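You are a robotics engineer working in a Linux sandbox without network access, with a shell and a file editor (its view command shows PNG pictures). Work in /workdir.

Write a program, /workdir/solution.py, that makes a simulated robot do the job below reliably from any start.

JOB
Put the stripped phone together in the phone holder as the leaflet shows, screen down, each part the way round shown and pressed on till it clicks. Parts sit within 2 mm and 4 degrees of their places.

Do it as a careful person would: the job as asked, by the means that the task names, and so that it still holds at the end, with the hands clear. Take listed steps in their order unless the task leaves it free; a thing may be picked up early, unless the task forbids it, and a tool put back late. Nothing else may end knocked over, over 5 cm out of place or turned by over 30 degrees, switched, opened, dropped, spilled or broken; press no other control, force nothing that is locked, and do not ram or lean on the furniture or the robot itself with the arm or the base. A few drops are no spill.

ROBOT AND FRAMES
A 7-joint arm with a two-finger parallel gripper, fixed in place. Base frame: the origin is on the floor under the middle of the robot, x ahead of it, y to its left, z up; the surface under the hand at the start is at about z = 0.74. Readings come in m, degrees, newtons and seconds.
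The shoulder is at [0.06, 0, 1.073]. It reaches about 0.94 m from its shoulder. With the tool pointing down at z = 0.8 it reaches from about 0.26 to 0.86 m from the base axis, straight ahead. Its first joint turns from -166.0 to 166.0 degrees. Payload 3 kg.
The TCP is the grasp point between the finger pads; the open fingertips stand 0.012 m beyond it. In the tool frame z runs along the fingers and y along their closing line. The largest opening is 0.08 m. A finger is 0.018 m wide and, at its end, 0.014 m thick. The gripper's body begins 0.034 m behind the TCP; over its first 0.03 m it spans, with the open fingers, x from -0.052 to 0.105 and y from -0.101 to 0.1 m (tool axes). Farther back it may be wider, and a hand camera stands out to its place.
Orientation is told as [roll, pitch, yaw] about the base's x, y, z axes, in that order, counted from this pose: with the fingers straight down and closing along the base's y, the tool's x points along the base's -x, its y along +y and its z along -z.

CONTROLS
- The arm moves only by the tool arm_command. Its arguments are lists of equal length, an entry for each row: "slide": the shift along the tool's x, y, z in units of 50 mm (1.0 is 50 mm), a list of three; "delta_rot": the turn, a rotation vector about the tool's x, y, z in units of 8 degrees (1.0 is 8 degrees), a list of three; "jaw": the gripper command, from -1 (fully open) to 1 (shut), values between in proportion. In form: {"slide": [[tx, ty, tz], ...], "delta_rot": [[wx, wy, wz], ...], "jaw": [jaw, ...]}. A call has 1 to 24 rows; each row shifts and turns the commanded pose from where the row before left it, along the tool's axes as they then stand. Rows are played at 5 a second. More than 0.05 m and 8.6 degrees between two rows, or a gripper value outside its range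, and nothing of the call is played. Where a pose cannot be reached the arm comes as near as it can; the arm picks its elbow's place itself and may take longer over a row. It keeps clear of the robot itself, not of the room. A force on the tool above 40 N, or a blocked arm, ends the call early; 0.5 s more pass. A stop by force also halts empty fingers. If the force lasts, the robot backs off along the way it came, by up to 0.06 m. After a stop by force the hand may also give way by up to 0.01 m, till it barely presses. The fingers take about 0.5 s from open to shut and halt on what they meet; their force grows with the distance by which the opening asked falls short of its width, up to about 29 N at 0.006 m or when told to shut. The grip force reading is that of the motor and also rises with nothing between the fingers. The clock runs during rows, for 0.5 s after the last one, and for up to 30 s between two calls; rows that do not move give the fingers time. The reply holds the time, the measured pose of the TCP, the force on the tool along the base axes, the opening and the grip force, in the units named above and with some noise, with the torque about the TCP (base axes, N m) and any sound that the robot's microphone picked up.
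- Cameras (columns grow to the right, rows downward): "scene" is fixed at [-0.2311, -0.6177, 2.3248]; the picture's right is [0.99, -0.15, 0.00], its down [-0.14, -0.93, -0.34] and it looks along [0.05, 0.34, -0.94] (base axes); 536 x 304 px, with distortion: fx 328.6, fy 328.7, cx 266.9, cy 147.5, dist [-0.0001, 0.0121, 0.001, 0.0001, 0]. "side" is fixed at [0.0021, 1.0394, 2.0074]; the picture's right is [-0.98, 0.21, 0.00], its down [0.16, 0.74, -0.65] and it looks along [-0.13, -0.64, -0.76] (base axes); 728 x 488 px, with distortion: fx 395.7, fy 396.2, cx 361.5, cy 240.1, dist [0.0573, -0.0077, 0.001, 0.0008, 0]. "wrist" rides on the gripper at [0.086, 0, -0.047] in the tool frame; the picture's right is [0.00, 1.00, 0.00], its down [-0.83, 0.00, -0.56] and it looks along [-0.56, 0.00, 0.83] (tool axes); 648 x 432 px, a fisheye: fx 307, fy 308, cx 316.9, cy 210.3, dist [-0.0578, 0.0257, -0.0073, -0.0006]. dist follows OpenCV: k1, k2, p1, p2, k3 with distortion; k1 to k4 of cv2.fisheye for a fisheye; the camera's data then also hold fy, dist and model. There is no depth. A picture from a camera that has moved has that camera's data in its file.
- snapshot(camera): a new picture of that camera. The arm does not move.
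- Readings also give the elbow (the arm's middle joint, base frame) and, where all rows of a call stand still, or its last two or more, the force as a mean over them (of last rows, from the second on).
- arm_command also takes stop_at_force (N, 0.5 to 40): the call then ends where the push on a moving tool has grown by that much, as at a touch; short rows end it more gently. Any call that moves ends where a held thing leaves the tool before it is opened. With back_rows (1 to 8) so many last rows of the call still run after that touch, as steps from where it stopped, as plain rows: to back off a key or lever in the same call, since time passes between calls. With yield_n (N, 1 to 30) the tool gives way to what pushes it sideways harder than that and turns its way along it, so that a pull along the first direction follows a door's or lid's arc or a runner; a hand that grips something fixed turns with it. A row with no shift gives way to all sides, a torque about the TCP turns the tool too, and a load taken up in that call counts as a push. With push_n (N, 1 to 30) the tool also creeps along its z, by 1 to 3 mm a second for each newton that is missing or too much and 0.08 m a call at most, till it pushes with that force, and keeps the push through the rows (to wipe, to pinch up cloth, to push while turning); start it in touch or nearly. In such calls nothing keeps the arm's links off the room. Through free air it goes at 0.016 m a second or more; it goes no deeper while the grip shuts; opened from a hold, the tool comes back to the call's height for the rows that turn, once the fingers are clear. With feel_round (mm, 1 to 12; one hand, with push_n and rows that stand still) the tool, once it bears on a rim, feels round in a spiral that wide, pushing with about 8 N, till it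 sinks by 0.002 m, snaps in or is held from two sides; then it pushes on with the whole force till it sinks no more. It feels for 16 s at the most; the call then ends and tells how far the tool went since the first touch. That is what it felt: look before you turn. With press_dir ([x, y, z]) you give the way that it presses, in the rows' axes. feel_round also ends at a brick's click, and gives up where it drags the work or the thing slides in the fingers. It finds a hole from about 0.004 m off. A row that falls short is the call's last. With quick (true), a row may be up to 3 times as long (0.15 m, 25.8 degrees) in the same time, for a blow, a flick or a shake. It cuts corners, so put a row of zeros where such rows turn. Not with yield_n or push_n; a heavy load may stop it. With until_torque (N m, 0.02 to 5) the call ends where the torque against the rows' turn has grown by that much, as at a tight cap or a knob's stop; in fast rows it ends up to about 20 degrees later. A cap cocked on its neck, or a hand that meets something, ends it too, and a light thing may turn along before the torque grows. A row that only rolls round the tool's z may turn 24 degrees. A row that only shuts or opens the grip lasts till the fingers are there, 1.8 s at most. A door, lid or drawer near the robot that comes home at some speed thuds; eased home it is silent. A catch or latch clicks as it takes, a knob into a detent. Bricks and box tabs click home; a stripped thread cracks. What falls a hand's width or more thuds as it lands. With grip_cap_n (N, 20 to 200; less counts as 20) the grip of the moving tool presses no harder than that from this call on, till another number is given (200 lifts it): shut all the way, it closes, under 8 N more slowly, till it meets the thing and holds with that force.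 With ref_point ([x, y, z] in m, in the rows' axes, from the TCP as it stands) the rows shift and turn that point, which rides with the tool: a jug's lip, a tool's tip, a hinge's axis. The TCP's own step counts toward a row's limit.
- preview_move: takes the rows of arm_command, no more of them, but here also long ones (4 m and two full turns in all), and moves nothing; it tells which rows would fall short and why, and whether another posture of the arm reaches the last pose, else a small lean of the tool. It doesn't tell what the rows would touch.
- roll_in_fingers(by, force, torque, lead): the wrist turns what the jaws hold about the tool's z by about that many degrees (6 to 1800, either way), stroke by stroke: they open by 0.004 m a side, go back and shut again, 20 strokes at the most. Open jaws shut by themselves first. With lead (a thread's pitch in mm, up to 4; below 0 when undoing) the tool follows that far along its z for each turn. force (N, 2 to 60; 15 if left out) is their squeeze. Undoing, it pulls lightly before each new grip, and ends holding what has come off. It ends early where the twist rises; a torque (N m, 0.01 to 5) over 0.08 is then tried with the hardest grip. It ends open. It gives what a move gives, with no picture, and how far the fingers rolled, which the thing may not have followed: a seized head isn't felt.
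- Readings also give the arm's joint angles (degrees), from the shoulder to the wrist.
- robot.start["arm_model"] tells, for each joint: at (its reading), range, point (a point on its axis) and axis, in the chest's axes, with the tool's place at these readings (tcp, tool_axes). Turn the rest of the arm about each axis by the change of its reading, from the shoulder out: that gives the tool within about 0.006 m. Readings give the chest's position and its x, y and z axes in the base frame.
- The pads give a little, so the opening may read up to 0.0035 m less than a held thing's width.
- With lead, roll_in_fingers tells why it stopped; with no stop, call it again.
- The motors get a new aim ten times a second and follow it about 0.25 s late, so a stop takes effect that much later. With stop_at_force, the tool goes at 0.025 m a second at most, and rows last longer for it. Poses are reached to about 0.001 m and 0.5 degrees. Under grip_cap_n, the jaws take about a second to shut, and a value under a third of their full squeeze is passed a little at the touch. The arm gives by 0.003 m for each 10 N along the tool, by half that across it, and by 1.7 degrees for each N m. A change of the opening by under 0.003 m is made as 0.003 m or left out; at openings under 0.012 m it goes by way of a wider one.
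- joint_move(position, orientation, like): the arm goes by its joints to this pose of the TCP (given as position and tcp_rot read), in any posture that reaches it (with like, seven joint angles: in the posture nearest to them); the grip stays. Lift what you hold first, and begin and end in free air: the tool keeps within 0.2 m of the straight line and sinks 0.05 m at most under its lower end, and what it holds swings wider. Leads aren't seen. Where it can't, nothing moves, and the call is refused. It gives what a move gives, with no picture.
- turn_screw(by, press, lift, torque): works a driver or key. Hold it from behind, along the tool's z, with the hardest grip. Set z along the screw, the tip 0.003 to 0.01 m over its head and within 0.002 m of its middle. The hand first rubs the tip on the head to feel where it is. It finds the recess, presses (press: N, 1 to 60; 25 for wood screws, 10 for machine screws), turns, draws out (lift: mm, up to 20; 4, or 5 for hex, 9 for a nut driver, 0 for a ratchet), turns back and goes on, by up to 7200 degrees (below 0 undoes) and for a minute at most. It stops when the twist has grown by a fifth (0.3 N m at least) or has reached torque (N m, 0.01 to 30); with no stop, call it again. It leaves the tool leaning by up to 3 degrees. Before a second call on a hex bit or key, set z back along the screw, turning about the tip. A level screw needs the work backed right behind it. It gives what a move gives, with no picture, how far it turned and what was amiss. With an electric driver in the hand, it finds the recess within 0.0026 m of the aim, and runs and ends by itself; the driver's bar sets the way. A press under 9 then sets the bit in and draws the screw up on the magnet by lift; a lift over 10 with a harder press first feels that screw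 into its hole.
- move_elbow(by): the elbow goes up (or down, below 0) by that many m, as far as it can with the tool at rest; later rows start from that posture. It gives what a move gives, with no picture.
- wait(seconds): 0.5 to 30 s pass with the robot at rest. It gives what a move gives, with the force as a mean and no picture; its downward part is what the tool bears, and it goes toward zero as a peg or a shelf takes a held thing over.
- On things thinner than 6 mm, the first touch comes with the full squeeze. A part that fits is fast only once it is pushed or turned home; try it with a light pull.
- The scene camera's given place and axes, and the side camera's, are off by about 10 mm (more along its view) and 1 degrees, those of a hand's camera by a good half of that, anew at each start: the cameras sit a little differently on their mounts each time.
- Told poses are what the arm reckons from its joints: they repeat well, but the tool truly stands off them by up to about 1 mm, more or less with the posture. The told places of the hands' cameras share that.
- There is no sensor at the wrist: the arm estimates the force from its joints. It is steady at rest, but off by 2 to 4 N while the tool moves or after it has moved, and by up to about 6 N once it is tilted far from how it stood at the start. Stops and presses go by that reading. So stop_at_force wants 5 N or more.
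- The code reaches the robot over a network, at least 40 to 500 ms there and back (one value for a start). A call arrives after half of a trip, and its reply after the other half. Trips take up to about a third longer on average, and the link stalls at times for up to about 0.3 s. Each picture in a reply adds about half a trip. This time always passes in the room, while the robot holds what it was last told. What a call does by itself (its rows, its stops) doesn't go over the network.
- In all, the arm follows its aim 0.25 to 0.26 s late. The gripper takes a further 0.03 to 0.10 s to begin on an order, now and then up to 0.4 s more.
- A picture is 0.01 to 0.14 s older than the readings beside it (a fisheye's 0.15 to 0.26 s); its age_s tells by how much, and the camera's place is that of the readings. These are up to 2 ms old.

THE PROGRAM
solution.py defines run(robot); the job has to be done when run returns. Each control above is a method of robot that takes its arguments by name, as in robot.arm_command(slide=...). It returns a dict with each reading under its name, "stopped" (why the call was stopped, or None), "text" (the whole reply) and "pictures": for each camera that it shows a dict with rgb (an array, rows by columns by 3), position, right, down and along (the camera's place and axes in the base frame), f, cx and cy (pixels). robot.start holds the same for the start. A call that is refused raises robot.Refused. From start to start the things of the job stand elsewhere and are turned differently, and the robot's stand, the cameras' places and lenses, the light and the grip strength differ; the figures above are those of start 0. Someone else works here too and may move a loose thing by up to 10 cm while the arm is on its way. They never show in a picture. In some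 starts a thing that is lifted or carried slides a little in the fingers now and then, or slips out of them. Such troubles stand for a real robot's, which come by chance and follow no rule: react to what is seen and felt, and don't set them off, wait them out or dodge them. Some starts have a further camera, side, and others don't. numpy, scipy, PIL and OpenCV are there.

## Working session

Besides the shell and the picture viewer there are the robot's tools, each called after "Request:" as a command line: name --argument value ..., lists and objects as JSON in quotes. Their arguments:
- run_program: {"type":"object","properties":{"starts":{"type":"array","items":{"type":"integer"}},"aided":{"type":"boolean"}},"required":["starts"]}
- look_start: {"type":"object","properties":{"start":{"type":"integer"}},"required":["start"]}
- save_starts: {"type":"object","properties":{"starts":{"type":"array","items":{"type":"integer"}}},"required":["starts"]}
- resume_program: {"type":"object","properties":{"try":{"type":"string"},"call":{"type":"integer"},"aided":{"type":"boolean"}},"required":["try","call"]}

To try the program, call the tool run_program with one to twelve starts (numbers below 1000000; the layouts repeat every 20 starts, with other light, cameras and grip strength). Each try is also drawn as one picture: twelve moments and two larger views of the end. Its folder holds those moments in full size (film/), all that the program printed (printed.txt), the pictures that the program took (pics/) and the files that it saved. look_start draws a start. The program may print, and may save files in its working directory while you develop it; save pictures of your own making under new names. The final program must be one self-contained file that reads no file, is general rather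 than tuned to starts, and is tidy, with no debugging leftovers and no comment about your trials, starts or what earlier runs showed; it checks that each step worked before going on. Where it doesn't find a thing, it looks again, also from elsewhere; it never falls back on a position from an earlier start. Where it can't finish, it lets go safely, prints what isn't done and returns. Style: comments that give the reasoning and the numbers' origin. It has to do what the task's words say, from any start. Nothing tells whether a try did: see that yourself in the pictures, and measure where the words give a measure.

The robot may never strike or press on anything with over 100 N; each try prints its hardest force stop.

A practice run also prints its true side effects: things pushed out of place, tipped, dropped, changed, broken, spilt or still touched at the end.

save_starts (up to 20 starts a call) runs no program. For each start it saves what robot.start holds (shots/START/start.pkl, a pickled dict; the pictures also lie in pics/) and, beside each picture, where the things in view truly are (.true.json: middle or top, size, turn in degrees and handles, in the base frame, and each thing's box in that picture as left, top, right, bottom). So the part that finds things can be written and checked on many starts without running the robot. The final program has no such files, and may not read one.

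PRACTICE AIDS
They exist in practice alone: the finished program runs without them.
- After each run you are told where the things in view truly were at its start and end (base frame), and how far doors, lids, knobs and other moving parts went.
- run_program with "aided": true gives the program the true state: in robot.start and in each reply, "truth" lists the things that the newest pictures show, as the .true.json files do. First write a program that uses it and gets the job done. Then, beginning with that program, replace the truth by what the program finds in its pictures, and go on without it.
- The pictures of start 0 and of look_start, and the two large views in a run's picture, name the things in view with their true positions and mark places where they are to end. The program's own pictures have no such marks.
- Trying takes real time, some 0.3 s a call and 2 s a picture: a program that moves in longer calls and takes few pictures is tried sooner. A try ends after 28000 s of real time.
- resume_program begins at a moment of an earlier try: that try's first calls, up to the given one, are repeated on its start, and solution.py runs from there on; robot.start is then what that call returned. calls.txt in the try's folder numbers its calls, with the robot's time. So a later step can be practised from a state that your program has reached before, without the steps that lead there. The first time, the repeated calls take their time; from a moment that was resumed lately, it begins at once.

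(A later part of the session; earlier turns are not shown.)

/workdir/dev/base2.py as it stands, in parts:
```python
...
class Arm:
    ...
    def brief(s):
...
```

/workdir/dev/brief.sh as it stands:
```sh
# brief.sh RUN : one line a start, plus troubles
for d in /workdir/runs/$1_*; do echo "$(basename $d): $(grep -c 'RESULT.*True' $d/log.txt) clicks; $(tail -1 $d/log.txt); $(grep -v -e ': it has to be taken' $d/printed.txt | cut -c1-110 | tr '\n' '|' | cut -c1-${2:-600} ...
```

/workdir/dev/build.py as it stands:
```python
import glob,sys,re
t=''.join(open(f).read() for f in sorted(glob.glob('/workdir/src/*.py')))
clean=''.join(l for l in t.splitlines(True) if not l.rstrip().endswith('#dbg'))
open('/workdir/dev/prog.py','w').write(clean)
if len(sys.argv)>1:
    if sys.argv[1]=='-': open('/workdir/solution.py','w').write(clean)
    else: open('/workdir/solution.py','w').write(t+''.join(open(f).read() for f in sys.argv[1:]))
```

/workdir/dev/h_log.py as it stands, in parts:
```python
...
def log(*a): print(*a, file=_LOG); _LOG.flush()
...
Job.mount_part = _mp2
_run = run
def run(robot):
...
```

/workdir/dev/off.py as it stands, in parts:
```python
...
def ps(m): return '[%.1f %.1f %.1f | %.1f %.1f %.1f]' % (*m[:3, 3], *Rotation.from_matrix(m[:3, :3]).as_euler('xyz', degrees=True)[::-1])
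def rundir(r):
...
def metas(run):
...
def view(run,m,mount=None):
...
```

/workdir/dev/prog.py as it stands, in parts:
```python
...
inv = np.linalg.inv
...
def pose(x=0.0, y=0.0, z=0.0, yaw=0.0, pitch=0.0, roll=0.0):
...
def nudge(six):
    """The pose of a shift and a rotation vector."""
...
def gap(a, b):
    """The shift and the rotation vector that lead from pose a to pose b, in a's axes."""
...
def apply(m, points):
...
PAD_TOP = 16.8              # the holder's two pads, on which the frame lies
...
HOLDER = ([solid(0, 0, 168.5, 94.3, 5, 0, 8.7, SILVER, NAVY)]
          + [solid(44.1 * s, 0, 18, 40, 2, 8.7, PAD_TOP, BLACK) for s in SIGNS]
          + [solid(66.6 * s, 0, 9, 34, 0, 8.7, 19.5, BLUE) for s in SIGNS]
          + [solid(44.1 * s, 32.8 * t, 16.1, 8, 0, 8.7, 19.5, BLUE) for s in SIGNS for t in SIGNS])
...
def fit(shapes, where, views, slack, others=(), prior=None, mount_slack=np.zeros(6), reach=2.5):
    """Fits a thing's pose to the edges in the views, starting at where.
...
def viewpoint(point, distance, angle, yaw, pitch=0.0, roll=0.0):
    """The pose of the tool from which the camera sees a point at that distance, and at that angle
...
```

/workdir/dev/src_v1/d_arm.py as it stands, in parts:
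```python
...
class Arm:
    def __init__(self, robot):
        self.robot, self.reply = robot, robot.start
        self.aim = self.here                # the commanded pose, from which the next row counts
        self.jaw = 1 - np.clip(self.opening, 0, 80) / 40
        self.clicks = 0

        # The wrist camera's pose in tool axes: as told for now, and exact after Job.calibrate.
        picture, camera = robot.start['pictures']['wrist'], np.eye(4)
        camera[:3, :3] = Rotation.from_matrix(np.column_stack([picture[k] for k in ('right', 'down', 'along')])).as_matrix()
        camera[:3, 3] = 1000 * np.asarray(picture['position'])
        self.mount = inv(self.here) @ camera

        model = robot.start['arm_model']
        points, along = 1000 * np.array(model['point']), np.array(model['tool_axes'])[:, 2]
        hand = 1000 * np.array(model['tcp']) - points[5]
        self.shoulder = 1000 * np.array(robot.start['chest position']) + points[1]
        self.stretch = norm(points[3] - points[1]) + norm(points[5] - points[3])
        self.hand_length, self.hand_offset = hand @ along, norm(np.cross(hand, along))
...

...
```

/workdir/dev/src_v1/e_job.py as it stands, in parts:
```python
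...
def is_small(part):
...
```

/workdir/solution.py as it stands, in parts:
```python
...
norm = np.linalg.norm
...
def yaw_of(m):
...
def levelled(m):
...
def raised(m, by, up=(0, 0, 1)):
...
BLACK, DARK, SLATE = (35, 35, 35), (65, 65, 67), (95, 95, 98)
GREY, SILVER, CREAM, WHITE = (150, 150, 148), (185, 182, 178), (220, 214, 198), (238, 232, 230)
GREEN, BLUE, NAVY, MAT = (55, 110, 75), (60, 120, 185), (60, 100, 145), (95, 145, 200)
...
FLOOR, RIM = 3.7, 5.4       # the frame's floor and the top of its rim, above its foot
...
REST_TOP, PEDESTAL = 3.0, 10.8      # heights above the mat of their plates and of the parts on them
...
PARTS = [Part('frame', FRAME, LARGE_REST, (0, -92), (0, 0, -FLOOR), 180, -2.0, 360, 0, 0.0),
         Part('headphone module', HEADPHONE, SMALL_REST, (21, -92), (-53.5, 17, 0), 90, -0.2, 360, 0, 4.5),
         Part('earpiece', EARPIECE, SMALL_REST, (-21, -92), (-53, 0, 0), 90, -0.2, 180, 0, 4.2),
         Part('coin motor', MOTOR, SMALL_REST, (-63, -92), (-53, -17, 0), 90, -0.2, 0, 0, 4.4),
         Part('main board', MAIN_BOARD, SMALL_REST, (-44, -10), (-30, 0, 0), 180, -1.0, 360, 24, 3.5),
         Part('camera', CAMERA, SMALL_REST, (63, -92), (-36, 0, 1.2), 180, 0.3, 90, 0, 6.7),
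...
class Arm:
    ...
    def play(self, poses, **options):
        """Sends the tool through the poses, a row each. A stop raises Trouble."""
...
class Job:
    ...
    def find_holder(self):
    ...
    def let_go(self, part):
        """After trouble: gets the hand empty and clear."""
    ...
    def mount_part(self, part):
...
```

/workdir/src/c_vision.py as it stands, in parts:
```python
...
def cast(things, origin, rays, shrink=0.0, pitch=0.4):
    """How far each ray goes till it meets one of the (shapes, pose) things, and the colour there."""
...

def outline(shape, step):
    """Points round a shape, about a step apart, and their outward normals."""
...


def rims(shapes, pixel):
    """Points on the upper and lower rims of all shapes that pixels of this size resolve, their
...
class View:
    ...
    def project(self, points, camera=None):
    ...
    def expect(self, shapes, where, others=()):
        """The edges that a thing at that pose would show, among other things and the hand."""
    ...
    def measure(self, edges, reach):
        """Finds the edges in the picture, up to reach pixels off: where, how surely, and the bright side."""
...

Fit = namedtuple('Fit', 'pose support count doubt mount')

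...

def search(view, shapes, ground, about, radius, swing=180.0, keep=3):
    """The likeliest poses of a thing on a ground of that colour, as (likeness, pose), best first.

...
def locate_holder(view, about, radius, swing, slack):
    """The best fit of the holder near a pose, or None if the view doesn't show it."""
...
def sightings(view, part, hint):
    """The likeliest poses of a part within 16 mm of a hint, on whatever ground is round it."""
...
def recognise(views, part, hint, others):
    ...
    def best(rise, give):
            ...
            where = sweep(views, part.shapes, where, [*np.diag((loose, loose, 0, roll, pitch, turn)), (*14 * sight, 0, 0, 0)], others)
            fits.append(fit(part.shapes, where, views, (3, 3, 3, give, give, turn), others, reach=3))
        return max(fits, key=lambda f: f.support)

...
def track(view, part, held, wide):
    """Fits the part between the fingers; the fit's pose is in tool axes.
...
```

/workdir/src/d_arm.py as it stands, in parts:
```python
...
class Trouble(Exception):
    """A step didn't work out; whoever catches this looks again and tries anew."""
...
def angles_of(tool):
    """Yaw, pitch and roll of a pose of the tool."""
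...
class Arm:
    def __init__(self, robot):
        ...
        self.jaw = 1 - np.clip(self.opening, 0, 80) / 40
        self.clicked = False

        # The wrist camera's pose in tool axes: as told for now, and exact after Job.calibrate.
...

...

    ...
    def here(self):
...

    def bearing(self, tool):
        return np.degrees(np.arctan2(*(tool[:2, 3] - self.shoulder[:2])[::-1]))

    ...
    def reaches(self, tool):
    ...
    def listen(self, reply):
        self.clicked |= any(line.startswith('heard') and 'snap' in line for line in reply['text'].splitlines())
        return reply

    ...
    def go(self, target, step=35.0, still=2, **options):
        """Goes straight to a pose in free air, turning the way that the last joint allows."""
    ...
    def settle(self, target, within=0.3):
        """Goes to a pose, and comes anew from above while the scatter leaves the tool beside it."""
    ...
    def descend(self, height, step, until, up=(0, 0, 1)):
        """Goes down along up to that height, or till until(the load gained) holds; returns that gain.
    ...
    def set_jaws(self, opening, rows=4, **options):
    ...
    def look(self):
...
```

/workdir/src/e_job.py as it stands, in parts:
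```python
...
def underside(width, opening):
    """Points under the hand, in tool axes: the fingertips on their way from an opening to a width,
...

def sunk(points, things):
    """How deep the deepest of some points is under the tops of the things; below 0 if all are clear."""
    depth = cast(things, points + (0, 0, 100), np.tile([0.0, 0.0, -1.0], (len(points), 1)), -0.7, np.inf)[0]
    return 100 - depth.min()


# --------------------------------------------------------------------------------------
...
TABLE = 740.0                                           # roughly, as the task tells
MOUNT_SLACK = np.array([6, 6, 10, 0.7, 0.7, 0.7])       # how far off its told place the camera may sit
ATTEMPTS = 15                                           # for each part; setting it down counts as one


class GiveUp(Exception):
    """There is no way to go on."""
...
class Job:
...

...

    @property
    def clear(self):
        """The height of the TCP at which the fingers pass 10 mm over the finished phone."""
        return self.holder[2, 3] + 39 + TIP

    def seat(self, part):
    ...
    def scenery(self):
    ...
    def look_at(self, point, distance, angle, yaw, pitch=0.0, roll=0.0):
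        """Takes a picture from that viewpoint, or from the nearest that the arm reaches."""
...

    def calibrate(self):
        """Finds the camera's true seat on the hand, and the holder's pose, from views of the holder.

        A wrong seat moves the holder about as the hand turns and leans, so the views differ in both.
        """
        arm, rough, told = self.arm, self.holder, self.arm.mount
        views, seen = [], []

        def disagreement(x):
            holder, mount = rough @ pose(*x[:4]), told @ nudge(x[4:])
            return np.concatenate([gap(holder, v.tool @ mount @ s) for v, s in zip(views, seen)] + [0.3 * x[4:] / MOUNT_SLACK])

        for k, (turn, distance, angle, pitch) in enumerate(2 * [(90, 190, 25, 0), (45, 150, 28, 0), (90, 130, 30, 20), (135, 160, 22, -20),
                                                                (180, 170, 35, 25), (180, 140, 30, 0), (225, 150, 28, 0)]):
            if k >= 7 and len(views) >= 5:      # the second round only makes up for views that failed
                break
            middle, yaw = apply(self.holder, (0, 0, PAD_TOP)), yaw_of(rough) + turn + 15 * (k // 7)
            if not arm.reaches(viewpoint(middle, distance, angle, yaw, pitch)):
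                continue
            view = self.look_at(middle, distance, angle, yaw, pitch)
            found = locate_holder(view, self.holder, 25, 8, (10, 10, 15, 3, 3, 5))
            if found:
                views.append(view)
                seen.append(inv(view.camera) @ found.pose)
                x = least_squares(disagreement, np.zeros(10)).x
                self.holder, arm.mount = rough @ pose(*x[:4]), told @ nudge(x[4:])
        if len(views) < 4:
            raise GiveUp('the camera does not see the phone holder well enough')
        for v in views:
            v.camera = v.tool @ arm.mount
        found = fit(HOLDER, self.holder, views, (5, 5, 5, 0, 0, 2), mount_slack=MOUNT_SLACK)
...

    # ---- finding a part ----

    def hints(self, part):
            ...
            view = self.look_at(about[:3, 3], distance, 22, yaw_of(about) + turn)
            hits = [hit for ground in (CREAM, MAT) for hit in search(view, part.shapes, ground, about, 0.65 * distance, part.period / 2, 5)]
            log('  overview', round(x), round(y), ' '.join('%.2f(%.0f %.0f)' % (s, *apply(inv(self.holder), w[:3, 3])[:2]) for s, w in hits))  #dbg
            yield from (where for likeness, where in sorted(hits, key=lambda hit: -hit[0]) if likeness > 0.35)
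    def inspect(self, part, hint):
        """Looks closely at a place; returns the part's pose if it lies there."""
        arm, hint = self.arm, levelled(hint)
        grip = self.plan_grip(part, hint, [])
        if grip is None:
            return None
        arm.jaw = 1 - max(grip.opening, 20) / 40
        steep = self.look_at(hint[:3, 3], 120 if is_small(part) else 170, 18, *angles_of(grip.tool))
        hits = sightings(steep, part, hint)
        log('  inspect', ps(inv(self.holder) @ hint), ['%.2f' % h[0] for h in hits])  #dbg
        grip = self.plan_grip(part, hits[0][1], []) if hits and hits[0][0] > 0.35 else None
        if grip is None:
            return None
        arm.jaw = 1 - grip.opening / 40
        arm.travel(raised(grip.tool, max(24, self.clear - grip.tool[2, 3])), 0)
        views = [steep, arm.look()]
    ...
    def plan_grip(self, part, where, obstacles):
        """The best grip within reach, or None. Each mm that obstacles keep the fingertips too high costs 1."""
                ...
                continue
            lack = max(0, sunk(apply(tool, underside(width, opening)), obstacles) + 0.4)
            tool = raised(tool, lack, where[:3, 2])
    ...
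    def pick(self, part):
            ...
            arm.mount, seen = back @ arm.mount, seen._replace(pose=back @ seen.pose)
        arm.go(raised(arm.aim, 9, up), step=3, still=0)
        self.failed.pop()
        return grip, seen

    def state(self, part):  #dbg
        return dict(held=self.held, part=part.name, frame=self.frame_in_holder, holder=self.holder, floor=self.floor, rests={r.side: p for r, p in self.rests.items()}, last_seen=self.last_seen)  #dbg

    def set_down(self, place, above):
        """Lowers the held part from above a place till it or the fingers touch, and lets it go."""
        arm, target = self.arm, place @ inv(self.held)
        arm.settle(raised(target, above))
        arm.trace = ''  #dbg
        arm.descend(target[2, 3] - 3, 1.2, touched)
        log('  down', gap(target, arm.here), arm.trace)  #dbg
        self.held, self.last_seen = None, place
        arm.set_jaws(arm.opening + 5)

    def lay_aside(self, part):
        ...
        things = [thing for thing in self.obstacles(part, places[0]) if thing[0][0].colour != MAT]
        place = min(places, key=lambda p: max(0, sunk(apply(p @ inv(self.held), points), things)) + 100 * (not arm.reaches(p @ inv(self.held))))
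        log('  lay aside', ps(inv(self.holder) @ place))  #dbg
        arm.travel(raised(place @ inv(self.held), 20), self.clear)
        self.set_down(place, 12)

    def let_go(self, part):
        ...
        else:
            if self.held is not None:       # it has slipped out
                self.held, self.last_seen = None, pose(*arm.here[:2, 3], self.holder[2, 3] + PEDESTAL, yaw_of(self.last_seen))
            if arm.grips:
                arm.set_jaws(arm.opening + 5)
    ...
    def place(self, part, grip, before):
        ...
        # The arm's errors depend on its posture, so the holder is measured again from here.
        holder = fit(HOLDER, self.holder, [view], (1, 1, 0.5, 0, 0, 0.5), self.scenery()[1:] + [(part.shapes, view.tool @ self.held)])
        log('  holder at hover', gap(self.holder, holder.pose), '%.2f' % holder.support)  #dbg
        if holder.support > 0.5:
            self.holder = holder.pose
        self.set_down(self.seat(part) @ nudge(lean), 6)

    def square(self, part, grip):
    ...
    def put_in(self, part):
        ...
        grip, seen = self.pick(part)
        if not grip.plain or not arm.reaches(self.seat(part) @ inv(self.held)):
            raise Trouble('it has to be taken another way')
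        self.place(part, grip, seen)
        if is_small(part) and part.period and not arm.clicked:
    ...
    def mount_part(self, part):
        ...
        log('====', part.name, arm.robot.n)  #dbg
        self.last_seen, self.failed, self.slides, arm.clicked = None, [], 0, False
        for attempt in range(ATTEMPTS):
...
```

```bash
cd /workdir/dev; cat > tc2.py <<'E'
from off import *
M=metas('028_start12'); told=M[0]['mount']; H=pose()
SL=np.array([6,6,10,.7,.7,.7]); W=np.array([.25,.25,.25,.2,.2,.1])
def cov(V):
    tools=[viewpoint(np.array([x,y,PAD_TOP]),d,a,t,p) for x,y,t,d,a,p in V]; seen=[inv(t@told)@H for t in tools]
    f=lambda x: np.concatenate([gap(pose(*x[:4]),t@told@nudge(x[4:])@s)/W for t,s in zip(tools,seen)]+[x[4:]/SL])
    J=np.column_stack([f(1e-3*e)/1e-3 for e in np.eye(10)]); C=inv(J.T@J)
    g=lambda x: apply(told@nudge(x[4:])@inv(told),(0,0,36))-(0,0,36)
    G=np.column_stack([g(1e-3*e)/1e-3 for e in np.eye(10)])
    print(len(V),np.sqrt(np.diag(C)),'at grip',np.sqrt(np.diag(G@C@G.T)),'min z',min(t[2,3] for t in tools).round())
cov([(0,0,90,190,25,0),(0,0,45,150,28,0),(0,0,90,130,30,20),(0,0,135,160,22,-20),(0,0,180,170,35,25),(0,0,180,140,30,0),(0,0,225,150,28,0)])
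cov([(0,0,90,190,25,0),(0,0,45,150,28,0),(-60,0,90,140,30,0),(60,0,90,140,30,0),(0,0,90,130,30,20),(0,0,135,160,22,-20),(-40,0,180,170,35,25),(50,0,180,140,30,0),(-50,0,180,140,30,0),(0,0,225,150,28,0)])
cov([(0,0,90,190,25,0),(0,0,45,150,28,0),(-80,0,90,160,30,0),(80,0,90,160,30,0),(0,0,90,130,30,20),(0,0,135,160,22,-20),(-40,0,180,170,35,25),(0,60,180,150,30,0),(0,-80,180,150,30,0),(0,0,225,150,28,0)])
cov([(0,0,90,190,25,0),(0,0,45,150,28,0),(-80,0,90,160,30,0),(80,0,90,160,30,20),(0,0,135,160,22,-20),(-40,0,180,170,35,25),(0,-80,180,150,30,0),(0,0,225,150,28,0)])
cov([(0,0,90,190,25,0),(0,0,45,150,28,0),(-90,0,90,160,30,0),(90,0,90,160,30,0),(0,0,90,130,30,25),(0,0,135,160,22,-20),(-40,0,180,170,35,25),(0,60,180,150,30,0),(0,-90,180,150,30,0),(0,0,250,150,28,0),(0,0,250,130,28,25)])
# pose-level solution on the real pictures
import re
for run in sorted(glob.glob('/workdir/runs/028_*')+glob.glob('/workdir/runs/027_*')+glob.glob('/workdir/runs/019_start1[02]')):
    M=metas(run); C=[m for m in M if m['label']=='calibrate']; nxt=[m for m in M if m['n']>C[-1]['n']][0]; told=M[0]['mount']
    l=open(rundir(run)+'/log.txt').readline(); x,y,z,yaw=map(float,re.findall(r'-?\d+\.\d',l)[:4]); H=pose(x,y,z,yaw)
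    V=[view('',m,nxt['mount']) for m in C]; S=[inv(v.camera)@fit(HOLDER,H,[v],(5,5,5,2,2,2),reach=3).pose for v in V]
    f=lambda x: np.concatenate([gap(H@pose(*x[:4]),v.tool@told@nudge(x[4:])@s)/W for v,s in zip(V,S)]+[x[4:]/SL])
    r=least_squares(f,np.zeros(10)); print(run[-11:],yaw,ps(H@pose(*r.x[:4])),r.x[4:],(r.fun[:-6].reshape(-1,6)*W).std(0))
E
python tc2.py
```

```text
7 [0.11 0.11 0.4  0.23 0.33 0.29 0.35 0.07 0.13 0.2 ] at grip [0.14 0.15 0.4 ] min z 71.0
10 [0.1  0.1  0.39 0.12 0.22 0.27 0.34 0.06 0.08 0.1 ] at grip [0.12 0.12 0.39] min z 71.0
10 [0.1  0.1  0.39 0.09 0.2  0.28 0.34 0.06 0.06 0.08] at grip [0.13 0.12 0.39] min z 71.0
8 [0.11 0.11 0.42 0.11 0.22 0.31 0.37 0.07 0.07 0.1 ] at grip [0.14 0.14 0.42] min z 100.0
11 [0.08 0.09 0.33 0.08 0.17 0.23 0.3  0.06 0.06 0.07] at grip [0.12 0.11 0.33] min z 67.0
019_start10 -45.2 [574.4 384.5 740.3 | -45.1 0.0 0.0] [ 2.14 -4.33 -9.71 -0.2  -0.64 -0.46] [0.1  0.06 0.16 0.06 0.04 0.05]
019_start12 -45.5 [504.5 383.9 739.5 | -45.4 0.0 0.0] [ 4.58 -0.31  7.92  0.24 -0.39  0.19] [0.19 0.07 0.27 0.08 0.05 0.03]
027_start10 -45.4 [574.4 384.5 740.1 | -45.2 0.0 0.0] [ 2.26 -4.33 -9.59 -0.18 -0.69 -0.38] [0.04 0.09 0.17 0.05 0.04 0.05]
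/027_start3 -45.1 [503.8 385.2 740.4 | -44.9 0.0 0.0] [-1.77  0.1  -9.73 -0.19 -0.2  -0.2 ] [0.1  0.09 0.09 0.07 0.04 0.04]
/027_start4 -45.0 [504.3 384.3 740.0 | -44.9 0.0 0.0] [ 2.09  3.11  3.41  0.08 -0.01  0.73] [0.08 0.08 0.13 0.05 0.05 0.05]
/027_start5 -45.2 [468.6 490.4 740.3 | -45.2 0.0 0.0] [ -0.31   0.52 -11.72  -0.28   0.44  -0.42] [0.15 0.13 0.16 0.04 0.05 0.06]
/027_start6 -44.8 [433.5 384.3 740.2 | -44.9 0.0 0.0] [ -4.35   0.53 -15.37  -0.11   0.14   0.07] [0.15 0.13 0.08 0.08 0.06 0.05]
028_start12 -46.3 [504.3 384.0 740.1 | -45.7 0.0 0.0] [ 5.11 -0.16  7.6   0.23 -0.58  0.52] [0.13 0.13 0.15 0.08 0.05 0.02]
028_start18 -44.9 [504.2 525.3 740.1 | -44.9 0.0 0.0] [ 0.08  2.47 -0.07 -0.04 -0.25 -0.17] [0.11 0.04 0.11 0.03 0.05 0.04]
/028_start8 -44.8 [468.1 278.2 740.0 | -45.2 0.0 0.0] [ 1.86 -2.66  2.2  -0.76  0.4  -0.21] [0.1  0.12 0.15 0.06 0.08 0.04]
/028_start9 -44.7 [575.2 454.0 739.0 | -44.9 0.0 0.0] [-2.62 -9.63  7.4  -0.26 -0.06 -0.18] [0.1  0.14 0.29 0.06 0.06 0.04]
```

```bash
cd /workdir; python - <<'E'
def sub(p,*pairs):
    t=open(p).read()
    for a,b in pairs:
        assert t.count(a)==1,(t.count(a),a)
        t=t.replace(a,b)
    open(p,'w').write(t)
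t=open('src/c_vision.py').read()
a=t.index("Fit = namedtuple("); b=t.index("def search(")
t=t[:a]+'''Fit = namedtuple('Fit', 'pose support')


def fit(shapes, where, views, slack, others=(), prior=None, reach=2.5):
    """Fits a thing's pose to the edges in the views, starting at where.

    slack says how far (x, y, z, then the turns about them) it may be from the prior pose. A seventh
    unknown is how far bright areas bleed into dark ones. support is the share of edges found.
    """
    prior = where if prior is None else prior
    spread = np.r_[slack, 0.3]
    free = np.flatnonzero(spread)
    x = np.r_[gap(prior, where) * (spread[:6] > 0), 0.0]

    def misses(x):
        place = prior @ nudge(x[:6])
        return np.concatenate([np.sum((v.project(apply(place, e.points)) - found) * e.across, 1) - x[6] * bright
                               for v, e, found, _, bright in seen])

    for reach in np.geomspace(reach, 1.5, 2 + int(np.log(reach / 1.5) / 0.6)):
        expected = [v.expect(shapes, prior @ nudge(x[:6]), others) for v in views]
        seen = [(v, e, *v.measure(e, reach)) for v, e in zip(views, expected) if len(e.points)]
        if not seen:
            return Fit(where, 0.0)
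        weight, miss = np.concatenate([entry[3] for entry in seen]), misses(x)
        rates = np.column_stack([(misses(x + 1e-3 * np.eye(7)[k]) - miss) / 1e-3 for k in free])
        step = np.zeros(len(free))
        for k in range(10):                 # outliers count less and less; a point is good to 0.5 px
            trust = weight / (1 + ((miss + rates @ step) / max(0.35, 0.6 * reach * 0.7 ** k)) ** 2) / 0.5 ** 2
            normal = rates.T @ (rates * trust[:, None]) + np.diag(spread[free] ** -2.0)
            step = -np.linalg.solve(normal, rates.T @ (trust * miss) + x[free] / spread[free] ** 2)
        x[free] += step
    good = weight * np.clip(2 - np.abs(misses(x)) / 0.5, 0, 1)
    return Fit(prior @ nudge(x[:6]), np.average(good, weights=np.concatenate([e.share for e in expected])))


'''+t[b:]
open('src/c_vision.py','w').write(t)
sub('src/c_vision.py',
('''def outline(shape, step):''','''def sunk(points, things):
    """How deep each point lies under the tops of the things; below 0 if it is above them."""
    return 100 - cast(things, points + (0, 0, 100), np.tile([0.0, 0.0, -1.0], (len(points), 1)), -0.7, np.inf)[0]


def outline(shape, step):'''),
('''            fits.append(fit(part.shapes, where, views, (3, 3, 3, give, give, turn), others, reach=3))
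''','''            found = fit(part.shapes, where, views, (3, 3, 3, give, give, turn), others, reach=3)
            # Sunk into other things it would have hardly any edges left to miss.
            buried = np.median(sunk(apply(found.pose, rims([body], 1)[0]), others)) > 1.2
            fits.append(found._replace(support=0.0) if buried else found)
'''))
sub('src/d_arm.py',
("        self.clicked = False\n","        self.clicks = 0\n"),
('''        self.clicked |= any(line.startswith('heard') and 'snap' in line for line in reply['text'].splitlines())
''','''        """Counts the clips that are heard to snap home, less those that pop out again."""
        heard = ' '.join(line for line in reply['text'].splitlines() if line.startswith('heard'))
        self.clicks += heard.count('snap') - heard.count('pop')
'''),
('''    def bearing(self, tool):''','''    @property
    def clicked(self):
        return self.clicks > 0

    def bearing(self, tool):'''))
t=open('src/e_job.py').read()
a=t.index("def sunk("); b=t.index("# -----",a)
t=t[:a]+t[b:]
a=t.index("    def calibrate("); b=t.index("    # ---- finding a part")
t=t[:a]+'''    def calibrate(self):
        """Finds the camera's true seat on the hand, and the holder's pose, from views of the holder.

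        A wrong seat makes the holder seem to move as the hand turns, leans or goes along it.
        """
        arm, rough, told, sights = self.arm, self.holder, self.arm.mount, []

        def disagreement(x):
            holder, mount = rough @ pose(*x[:4]), told @ nudge(x[4:])
            return np.concatenate([gap(holder, tool @ mount @ seen) / VIEW_DOUBT for tool, seen in sights] + [x[4:] / MOUNT_DOUBT])

        for k, (x, y, turn, distance, angle, pitch) in enumerate(2 * CALIBRATION):
            if k >= len(CALIBRATION) and len(sights) >= 8:      # the second round makes up for lost views
                break
            point, yaw = apply(self.holder, (x, y, PAD_TOP)), yaw_of(rough) + turn + 15 * (k // len(CALIBRATION))
            if not arm.reaches(viewpoint(point, distance, angle, yaw, pitch)):
                continue
            view = self.look_at(point, distance, angle, yaw, pitch)
            found = locate_holder(view, self.holder, 25, 8, (10, 10, 15, 3, 3, 5))
            log('  view', k, found and (gap(self.holder, found.pose), '%.2f' % found.support))  #dbg
            if found:
                sights.append((view.tool, inv(view.camera) @ found.pose))
                best = least_squares(disagreement, np.zeros(10), loss='soft_l1').x
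                self.holder, arm.mount = rough @ pose(*best[:4]), told @ nudge(best[4:])
        if len(sights) < 5:
            raise GiveUp('the camera does not see the phone holder well enough')
        self.floor = self.holder[2, 3] + PAD_TOP + FLOOR
        log('holder', ps(self.holder), 'mount', best[4:], len(sights), np.abs(disagreement(best)[:-6].reshape(-1, 6) * VIEW_DOUBT).max(0))  #dbg

'''+t[b:]
open('src/e_job.py','w').write(t)
sub('src/e_job.py',
('''MOUNT_SLACK = np.array([6, 6, 10, 0.7, 0.7, 0.7])       # how far off its told place the camera may sit
ATTEMPTS = 15                                           # for each part; setting it down counts as one
''','''MOUNT_DOUBT = np.array([6, 6, 10, 0.7, 0.7, 0.7])       # how far off its told place the camera may sit
VIEW_DOUBT = np.array([0.25, 0.25, 0.25, 0.2, 0.2, 0.1])        # what the arm's own errors do to one view
ATTEMPTS = 15                                           # for each part; laying it aside counts as one

# Views of the holder: the point looked at, the hand's turn, the distance, the angle and the pitch.
CALIBRATION = [(0, 0, 90, 190, 25, 0), (0, 0, 45, 150, 28, 0), (0, 0, 90, 130, 30, 25), (-85, 0, 90, 160, 30, 0),
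               (85, 0, 90, 160, 30, 0), (0, 0, 135, 160, 22, -20), (-40, 0, 180, 170, 35, 25), (0, 30, 180, 150, 30, 0),
               (0, -90, 180, 150, 30, 0), (0, 0, 240, 150, 28, 0), (0, 0, 240, 130, 28, 25)]
'''),
("sunk(apply(tool, underside(width, opening)), obstacles) + 0.4)","sunk(apply(tool, underside(width, opening)), obstacles).max() + 0.4)"),
("max(0, sunk(apply(p @ inv(self.held), points), things))","max(0, sunk(apply(p @ inv(self.held), points), things).max())"),
("self.slides, arm.clicked = None, [], 0, False","self.slides, arm.clicks = None, [], 0, 0"),
('''            hits = [hit for ground in (CREAM, MAT) for hit in search(view, part.shapes, ground, about, 0.65 * distance, part.period / 2, 5)]
''','''            areas = [(CREAM, about, 0.65 * distance), (MAT, about, 0.65 * distance)]
            if np.hypot(x, y) < 150:
                areas.append((SLATE, self.holder @ pose(z=PAD_TOP + FLOOR), 70))
            hits = [hit for area in areas for hit in search(view, part.shapes, *area, part.period / 2, 4)]
'''),
('''        arm, hint = self.arm, levelled(hint)
        grip = self.plan_grip(part, hint, [])
        if grip is None:
            return None
        arm.jaw = 1 - max(grip.opening, 20) / 40
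        steep = self.look_at(hint[:3, 3], 120 if is_small(part) else 170, 18, *angles_of(grip.tool))
        hits = sightings(steep, part, hint)
        log('  inspect', ps(inv(self.holder) @ hint), ['%.2f' % h[0] for h in hits])  #dbg
        grip = self.plan_grip(part, hits[0][1], []) if hits and hits[0][0] > 0.35 else None
        if grip is None:
            return None
        arm.jaw = 1 - grip.opening / 40
''','''        arm, hint, steep = self.arm, levelled(hint), None
        # Two views only give a true distance if the hand is turned the same way in both, as for the
        # grip. So the first is taken again if it shows the part turned otherwise.
        for last in (False, False, True):
            grip = self.plan_grip(part, hint, [])
            if grip is None:
                return None
            if last or steep and norm(gap(steep.tool, grip.tool)[3:]) < 15:
                break
            arm.jaw = 1 - max(grip.opening, 20) / 40
            steep = self.look_at(hint[:3, 3], 120 if is_small(part) else 170, 18, *angles_of(grip.tool))
            hits = sightings(steep, part, hint)
            log('  inspect', ps(inv(self.holder) @ hint), ['%.2f' % h[0] for h in hits])  #dbg
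            if not hits or hits[0][0] < 0.35:
                return None
            hint = hits[0][1]
        arm.jaw = 1 - grip.opening / 40
'''),
('''            if self.held is not None:       # it has slipped out
                self.held, self.last_seen = None, pose(*arm.here[:2, 3], self.holder[2, 3] + PEDESTAL, yaw_of(self.last_seen))
''','''            if self.held is not None:       # it has slipped out, and may lie right below
                below = arm.here @ self.held
                drop = -sunk(below[None, :3, 3], self.scenery())[0]
                self.held, self.last_seen = None, raised(below, -min(drop, below[2, 3] - self.holder[2, 3] - PEDESTAL))
'''),
('''        arm.go(raised(arm.aim, 9, up), step=3, still=0)
        self.failed.pop()
        return grip, seen
''','''        arm.go(raised(arm.aim, 9, up), step=3, still=0)
        self.failed.pop()
        # A small part is placed by where it was seen to lie, so it has to have stayed there.
        if not grip.plain or is_small(part) and abs(seen.pose[2, 3] - self.held[2, 3] + 0.4) > 1.3:
            raise Trouble('it has to be taken anew')
        return grip, seen
'''),
('''        if not grip.plain or not arm.reaches(self.seat(part) @ inv(self.held)):
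            raise Trouble('it has to be taken another way')
''','''        if not arm.reaches(self.seat(part) @ inv(self.held)):
            raise Trouble('it has to be taken anew')
'''),
('''    def set_down(self, place, above):
        """Lowers the held part from above a place till it or the fingers touch, and lets it go."""
        arm, target = self.arm, place @ inv(self.held)
        arm.settle(raised(target, above))
        arm.trace = ''  #dbg
        arm.descend(target[2, 3] - 3, 1.2, touched)
        log('  down', gap(target, arm.here), arm.trace)  #dbg
        self.held, self.last_seen = None, place
        arm.set_jaws(arm.opening + 5)
''','''    def lower(self, place, above):
        """Lowers the held part from above a place till it or the fingers touch."""
        arm, target = self.arm, place @ inv(self.held)
        arm.settle(raised(target, above))
        arm.trace = ''  #dbg
        arm.descend(target[2, 3] - 3, 1.2, touched)
        log('  down', gap(target, arm.here), arm.trace)  #dbg

    def release(self, place):
        self.held, self.last_seen = None, place
        self.arm.set_jaws(self.arm.opening + 5)
'''),
('''        self.set_down(place, 12)
''','''        self.lower(place, 12)
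        self.release(place)
'''),
('''        holder = fit(HOLDER, self.holder, [view], (1, 1, 0.5, 0, 0, 0.5), self.scenery()[1:] + [(part.shapes, view.tool @ self.held)])
''','''        holder = fit(HOLDER, self.holder, [view], (1, 1, 0.5, 0, 0, 0.5), self.scenery()[1:] + [(part.shapes, view.tool @ self.held)], reach=5)
'''),
('''        self.set_down(self.seat(part) @ nudge(lean), 6)
''','''        self.lower(self.seat(part) @ nudge(lean), 6)
        arm.label, arm.extra = 'bottom', self.state(part)  #dbg
        last = track(arm.look(), part, seen.pose, True)  #dbg
        log('  bottom', (last.pose - seen.pose)[:3, 3], gap(seen.pose, last.pose)[3:], '%.2f' % last.support)  #dbg
        self.release(self.seat(part))
'''))
E
sed -i 's/it has to be taken/it has to be taken/' dev/brief.sh; python dev/build.py dev/h_log.py; python -c "import ast;ast.parse(open('solution.py').read())"; awk '/==== frame/,/==== headphone/' runs/028_start8/log.txt | cut -c1-170 | grep -v -e descent -e "  down";  awk '/==== charging/,/==== inner/' runs/028_start12/log.txt | cut -c1-170 | grep -v -e "  down"; awk '/==== back shell/,0' runs/028_start9/log.txt | cut -c1-170
```

```text
==== frame 18
  overview 235 -15 0.89(233 -130) 0.47(233 -128) 0.43(244 -66) 0.43(258 -16) 0.42(146 -37) 0.74(233 -130) 0.42(68 -18) 0.41(263 -136) 0.38(245 -65) 0.38(91 -27)
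  inspect [232.7 -129.8 10.8 | -11.4 0.0 0.0] ['0.94', '0.56']
  recognised ('[232.3 -130.0 11.1 | -11.4 0.1 -0.0]', '0.81') 1.75
  grip 180 [0.0 0.0 -2.0 | 180.0 0.0 0.0] opening 64.8 True spare 311
  gripped 56.1 of 56.8, 17 N, load 1
      truth phone frame [542, 23, 754] (-56.0, 0)
  in hand [-0.11  0.21 -0.24] [ 0.3  -0.04  0.09] 0.68
      truth phone frame [469, 279, 773] (-45.0, 1)
  hover [0.94 0.02 5.69] [-0.63 -0.79  0.04] 0.53 opening 55.8
  TROUBLE it has slid in the fingers 37
  lay aside [-0.0 -105.0 0.0 | -0.0 0.0 0.0]
      #41 arm_command: stopped in row 3: the held thing left the tool; the commanded pose is now the measured one
  TROUBLE the arm stopped: stopped in row 3: the held thing left the tool; the commanded pose is now the measured one 41
      truth phone frame [390, 200, 743] (-45.0, 0)
  inspect [0.0 -105.6 10.8 | -11.4 0.0 0.0] ['0.87', '0.43']
  recognised ('[0.1 -110.8 0.0 | -0.1 0.1 -0.1]', '0.81') 1.68
  again [0.0 -110.7 0.3 | -0.2 -0.0 0.1] 0.77
  grip 180 [-0.0 -0.0 -1.3 | 180.0 0.0 0.0] opening 64.8 True spare 400
  gripped 56.1 of 56.8, 21 N, load 4
  in hand [-0.1  -0.01 -0.08] [ 0.03  0.18 -0.33] 0.72
      truth phone frame [468, 279, 780] (-45.0, 0)
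  hover [-0.01 -0.01  0.03] [0.01 0.02 0.01] 0.72 opening 56.1
  holder at hover [-0.06 -0.12 -0.07  0.    0.    0.04] 0.87
  press 2.2:0 1.3:0 0.2:1 0.2:3 0.1:6 0.1:11
  RESULT frame proud 0.1 False
      truth phone frame [469, 278, 760] (-45.0, 0)
  check [ 0.14  0.09 -0.05] 0.83
==== headphone module 92
==== charging board 463
  inspect [-183.3 -78.8 10.4 | 7.3 0.0 0.0] ['0.85', '0.56']
  recognised ('[-182.8 -76.8 10.5 | 7.6 -0.1 -0.0]', '0.68') 1.53
  grip 180 [-0.0 0.0 -1.0 | 180.0 0.0 0.0] opening 51.5 True spare 263
  descent 5.3:0 2.1:1 -0.1:1  [0.12 0.05 0.07]
  gripped 43.2 of 43.5, 17 N, load 2
      truth narrow charging board [322, 462, 753] (-38.0, 1)
  in hand [ 0.19 -0.11 -0.61] [ 0.77  0.27 -0.45] 0.81
      #479 arm_command: stopped in row 4: the held thing left the tool; the commanded pose is now the measured one
  TROUBLE the arm stopped: stopped in row 4: the held thing left the tool; the commanded pose is now the measured one 479
      truth square camera [479, 410, 765] (-47.0, 0)
      truth narrow charging board [359, 443, 746] (-36.0, 0)
  inspect [-93.1 -48.0 10.8 | 7.6 0.0 0.0] ['0.35', '0.35']
  inspect [-182.8 -76.7 10.8 | 7.6 0.0 0.0] ['0.47', '0.45']
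  recognised None 0.66
  overview -93 -48 0.60(-141 -64) 0.52(-173 -69) 0.52(-194 26) 0.52(-196 11) 0.51(-199 25) 0.57(-38 16) 0.52(-51 26) 0.51(-141 -64) 0.47(-45 -8) 0.46(1 35)
  inspect [-140.8 -64.3 10.8 | 11.4 0.0 0.0] ['0.64', '0.43']
  recognised ('[-142.3 -62.9 3.7 | 8.5 -0.1 0.2]', '0.60') 1.24
  again [-142.3 -63.0 3.7 | 8.4 -2.4 0.0] 0.66
  grip 180 [0.0 0.0 -1.0 | 180.0 0.0 0.0] opening 51.5 True spare 258
  descent 17.6:-0 15.4:0 12.5:1 10.3:0 7.0:-0 4.8:-0 2.8:-1 2.0:4  [ 0.27 -0.42 -1.95]
  gripped 43.2 of 43.5, 18 N, load 6
      truth narrow charging board [360, 443, 746] (-39.0, 0)
  in hand [-0.52 -0.08 -0.77] [-0.3  -0.99 -1.13] 0.68
      truth narrow charging board [541, 346, 784] (-47.0, 3)
  hover [ 1.26  0.08 -0.53] [ 0.25  3.73 -0.77] 0.76 opening 43.2
  holder at hover [0.37 0.97 0.55 0.   0.   0.05] 0.50
      #543 arm_command: heard: snap
  press 2.5:-0 1.4:0 1.2:2 1.1:4 0.9:6 0.7:8 -0.1:10*
  RESULT charging board proud -0.1 True
==== inner cover 544
==== back shell 534
      truth flat battery [586, 444, 763] (-45.0, 0)
  inspect [197.0 80.8 11.0 | -8.2 0.0 0.0] ['0.66', '0.54']
  recognised ('[197.2 81.0 10.5 | -8.3 0.0 -0.3]', '0.90') 1.56
  grip 180 [0.0 0.0 1.0 | 180.0 0.0 -4.0] opening 67.9 True spare 9
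  descent 7.3:-0 4.8:-0 1.9:0 -0.2:-0  [ 0.03 -0.73  0.27]
  gripped 59.2 of 59.9, 17 N, load 1
      truth phone back shell [772, 374, 755] (-53.0, 1)
  in hand [-0.03  0.32 -0.53] [-2.7   0.05  0.14] 0.77
      #548 arm_command: stopped in row 1: the held thing left the tool; the commanded pose is now the measured one
  TROUBLE the arm stopped: stopped in row 1: the held thing left the tool; the commanded pose is now the measured one 548
      truth phone back shell [773, 375, 755] (-53.0, 0)
  inspect [197.4 80.4 10.8 | -8.3 0.0 0.0] ['0.69', '0.56']
  recognised ('[197.6 82.6 11.2 | -8.0 -0.2 -0.3]', '0.74') 1.42
  grip 180 [0.0 -3.0 0.8 | 180.0 0.0 -4.0] opening 73.9 True spare 11
  descent 6.1:-0 4.2:-0 2.0:0 0.2:1  [-0.51 -1.13 -0.11]
  gripped 58.9 of 59.9, 21 N, load 0
      truth phone back shell [771, 373, 756] (-53.0, 4)
  in hand [ 0.25  0.63 -1.4 ] [-7.68  0.16  0.41] 0.80
      truth phone back shell [575, 456, 785] (-45.0, 7)
  hover [ 0.09  0.01 -0.09] [-0.02  0.05 -0.  ] 0.78 opening 59.2
  holder at hover [ 1.03  0.03  0.27  0.    0.   -0.04] 0.69
  down [ 0.04 -0.4  -2.37  0.11  0.08 -0.26] 7.9:0 7.1:1 5.6:1 5.5:3 5.4:4 
      #594 arm_command: heard: snap
  press 2.4:0 1.8:3 1.7:4 1.7:6 1.6:8 1.5:12 1.5:14 1.4:16 1.4:18 1.3:20 1.3:22 1.1:24 0.2:26*
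  RESULT back shell proud 0.2 True
calls 596 time 826
```

```bash
cd /workdir; cat > dev/h_x.py <<'E'
KEY={'frame':'phone frame','headphone module':'headphone','earpiece':'earpiece','coin motor':'coin','main board':'main board','camera':'square camera','charging board':'charging board','inner cover':'inner cover','loudspeaker':'loudspeaker','battery':'battery','back shell':'back shell'}
_F = {}
_place, _lower, _look_at = Job.place, Job.lower, Job.look_at
def _open_at(j, grip, poses, k):
    arm = j.arm; rows = []
    for t in poses[:k + 3]: rows.append(gap(arm.aim, t)); arm.aim = t
    rows = np.array(rows); op = 1 - min(80, arm.opening + 5) / 40
    arm.reply = arm.robot.arm_command(slide=(rows[:, :3] / 50).tolist(), delta_rot=(rows[:, 3:] / 8).tolist(), jaw=[arm.jaw] * (k + 1) + [op] * (len(rows) - k - 1))
    arm.jaw = op; arm.aim = arm.here
    raise Trouble('INJECTED drop')
def _place2(j, part, grip, before):
    arm, rng = j.arm, _F['rng']
    if _F.get('fault') == 'drop':
        _F['fault'] = None
        target = raised(j.seat(part) @ inv(j.held), 20); poses = []; aim = arm.aim
        def fake(p, **k): poses.extend(p); arm.aim = p[-1]
        arm.play = fake; top = max(j.clear, target[2, 3])
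        arm.go(raised(aim, top - aim[2, 3]), still=0); n0 = len(poses); arm.go(raised(target, top - target[2, 3]), still=0); poses += [poses[-1]] * 2
        del arm.play; arm.aim = aim
        k = int(rng.integers(0, len(poses) - 2))
        if k >= n0: arm.play(poses[:n0]); poses = poses[n0:]; k -= n0
        _open_at(j, grip, poses, k)
    return _place(j, part, grip, before)
def _lower2(j, place, above):
    arm, rng = j.arm, _F['rng']
    if above == 6 and _F.get('fault') == 'low':
        _F['fault'] = None; t = raised(place @ inv(j.held), rng.uniform(6, 20))
        _open_at(j, None, [t] * 3, 0)
    if above == 6 and _F.get('fault') == 'miss':
        _F['fault'] = None; off = rng.choice([-1, 1]) * rng.uniform(2.5, 5); log('  INJECTED miss %.1f' % off)
        place = pose(*off * (place @ inv(j.held))[:3, 0]) @ place
    return _lower(j, place, above)
def _look_at2(j, point, distance, *a):
    if distance == 180 and j.floor: raise GiveUp('not found in the first overviews')
    return _look_at(j, point, distance, *a)
Job.place, Job.lower, Job.look_at = _place2, _lower2, _look_at2
FAULTS = ['drop', 'drop', 'drop', 'low', 'miss']
def _run(robot):
    j = Job(robot); arm = j.arm; j.find_holder(); j.calibrate()
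    _F['rng'] = rng = np.random.default_rng(int(abs(robot.start['position'][0]) * 1e4 + robot.start['pictures']['wrist']['rgb'].sum()))
    for part in PARTS:
        fault = _F['fault'] = rng.choice(FAULTS); n = robot.n
        try: j.mount_part(part); out = 'ok' if arm.clicked or part is PARTS[0] else 'ok-unclicked'
        except GiveUp as e:
            out = 'FAILED %s' % e
            if part is PARTS[0]: log('OUTCOME', part.name, fault, out); return
            with suppress(Trouble): j.let_go(part)
            j.done.append(part)
        t = [v for k, v in robot.known.items() if KEY[part.name] in k]
        log('OUTCOME %-16s %-4s calls %d-%d %s %s' % (part.name, fault, n, robot.n, out, t[0][1:] if t and out != 'ok' else ''))
    arm.go(raised(arm.aim, 100))
E
sed -i "s/^_run = run/_print = print\ndef print(*a, **k): _print(*a, **k) if k or str(a[0]).startswith(('EXC', 'Stopped', 'The phone')) else None\n_run = run/" dev/h_log.py
cat > dev/brief.sh <<'E'
# brief.sh RUN : outcome lines with their troubles
for d in /workdir/runs/$1_*; do echo "$(basename $d): $(grep -c 'RESULT.*True' $d/log.txt) clicks; $(tail -1 $d/log.txt); $(grep ^holder $d/log.txt | cut -c7-140)"
awk '/^====/{t="";p=$2" "$3} /TROUBLE/{s=$0; sub(/ *TROUBLE /,"",s); sub(/the arm stopped: stopped in row [0-9]*: /,"",s); sub(/; the commanded.*one/,"",s); sub(/it has to be taken anew/,"anew",s); sub(/INJECTED drop/,"inj",s); t=t" | "substr(s,1,60)} /^OUTCOME/{print "  " substr($0,9) t; t=""} /RESULT.*True/{if(t!="" && '${2:-0}'){print "  " p t; t=""}}' $d/log.txt; done
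E
python dev/build.py dev/h_log.py dev/h_x.py; python -c "import ast;ast.parse(open('solution.py').read())"
```

```text
(no output)
```

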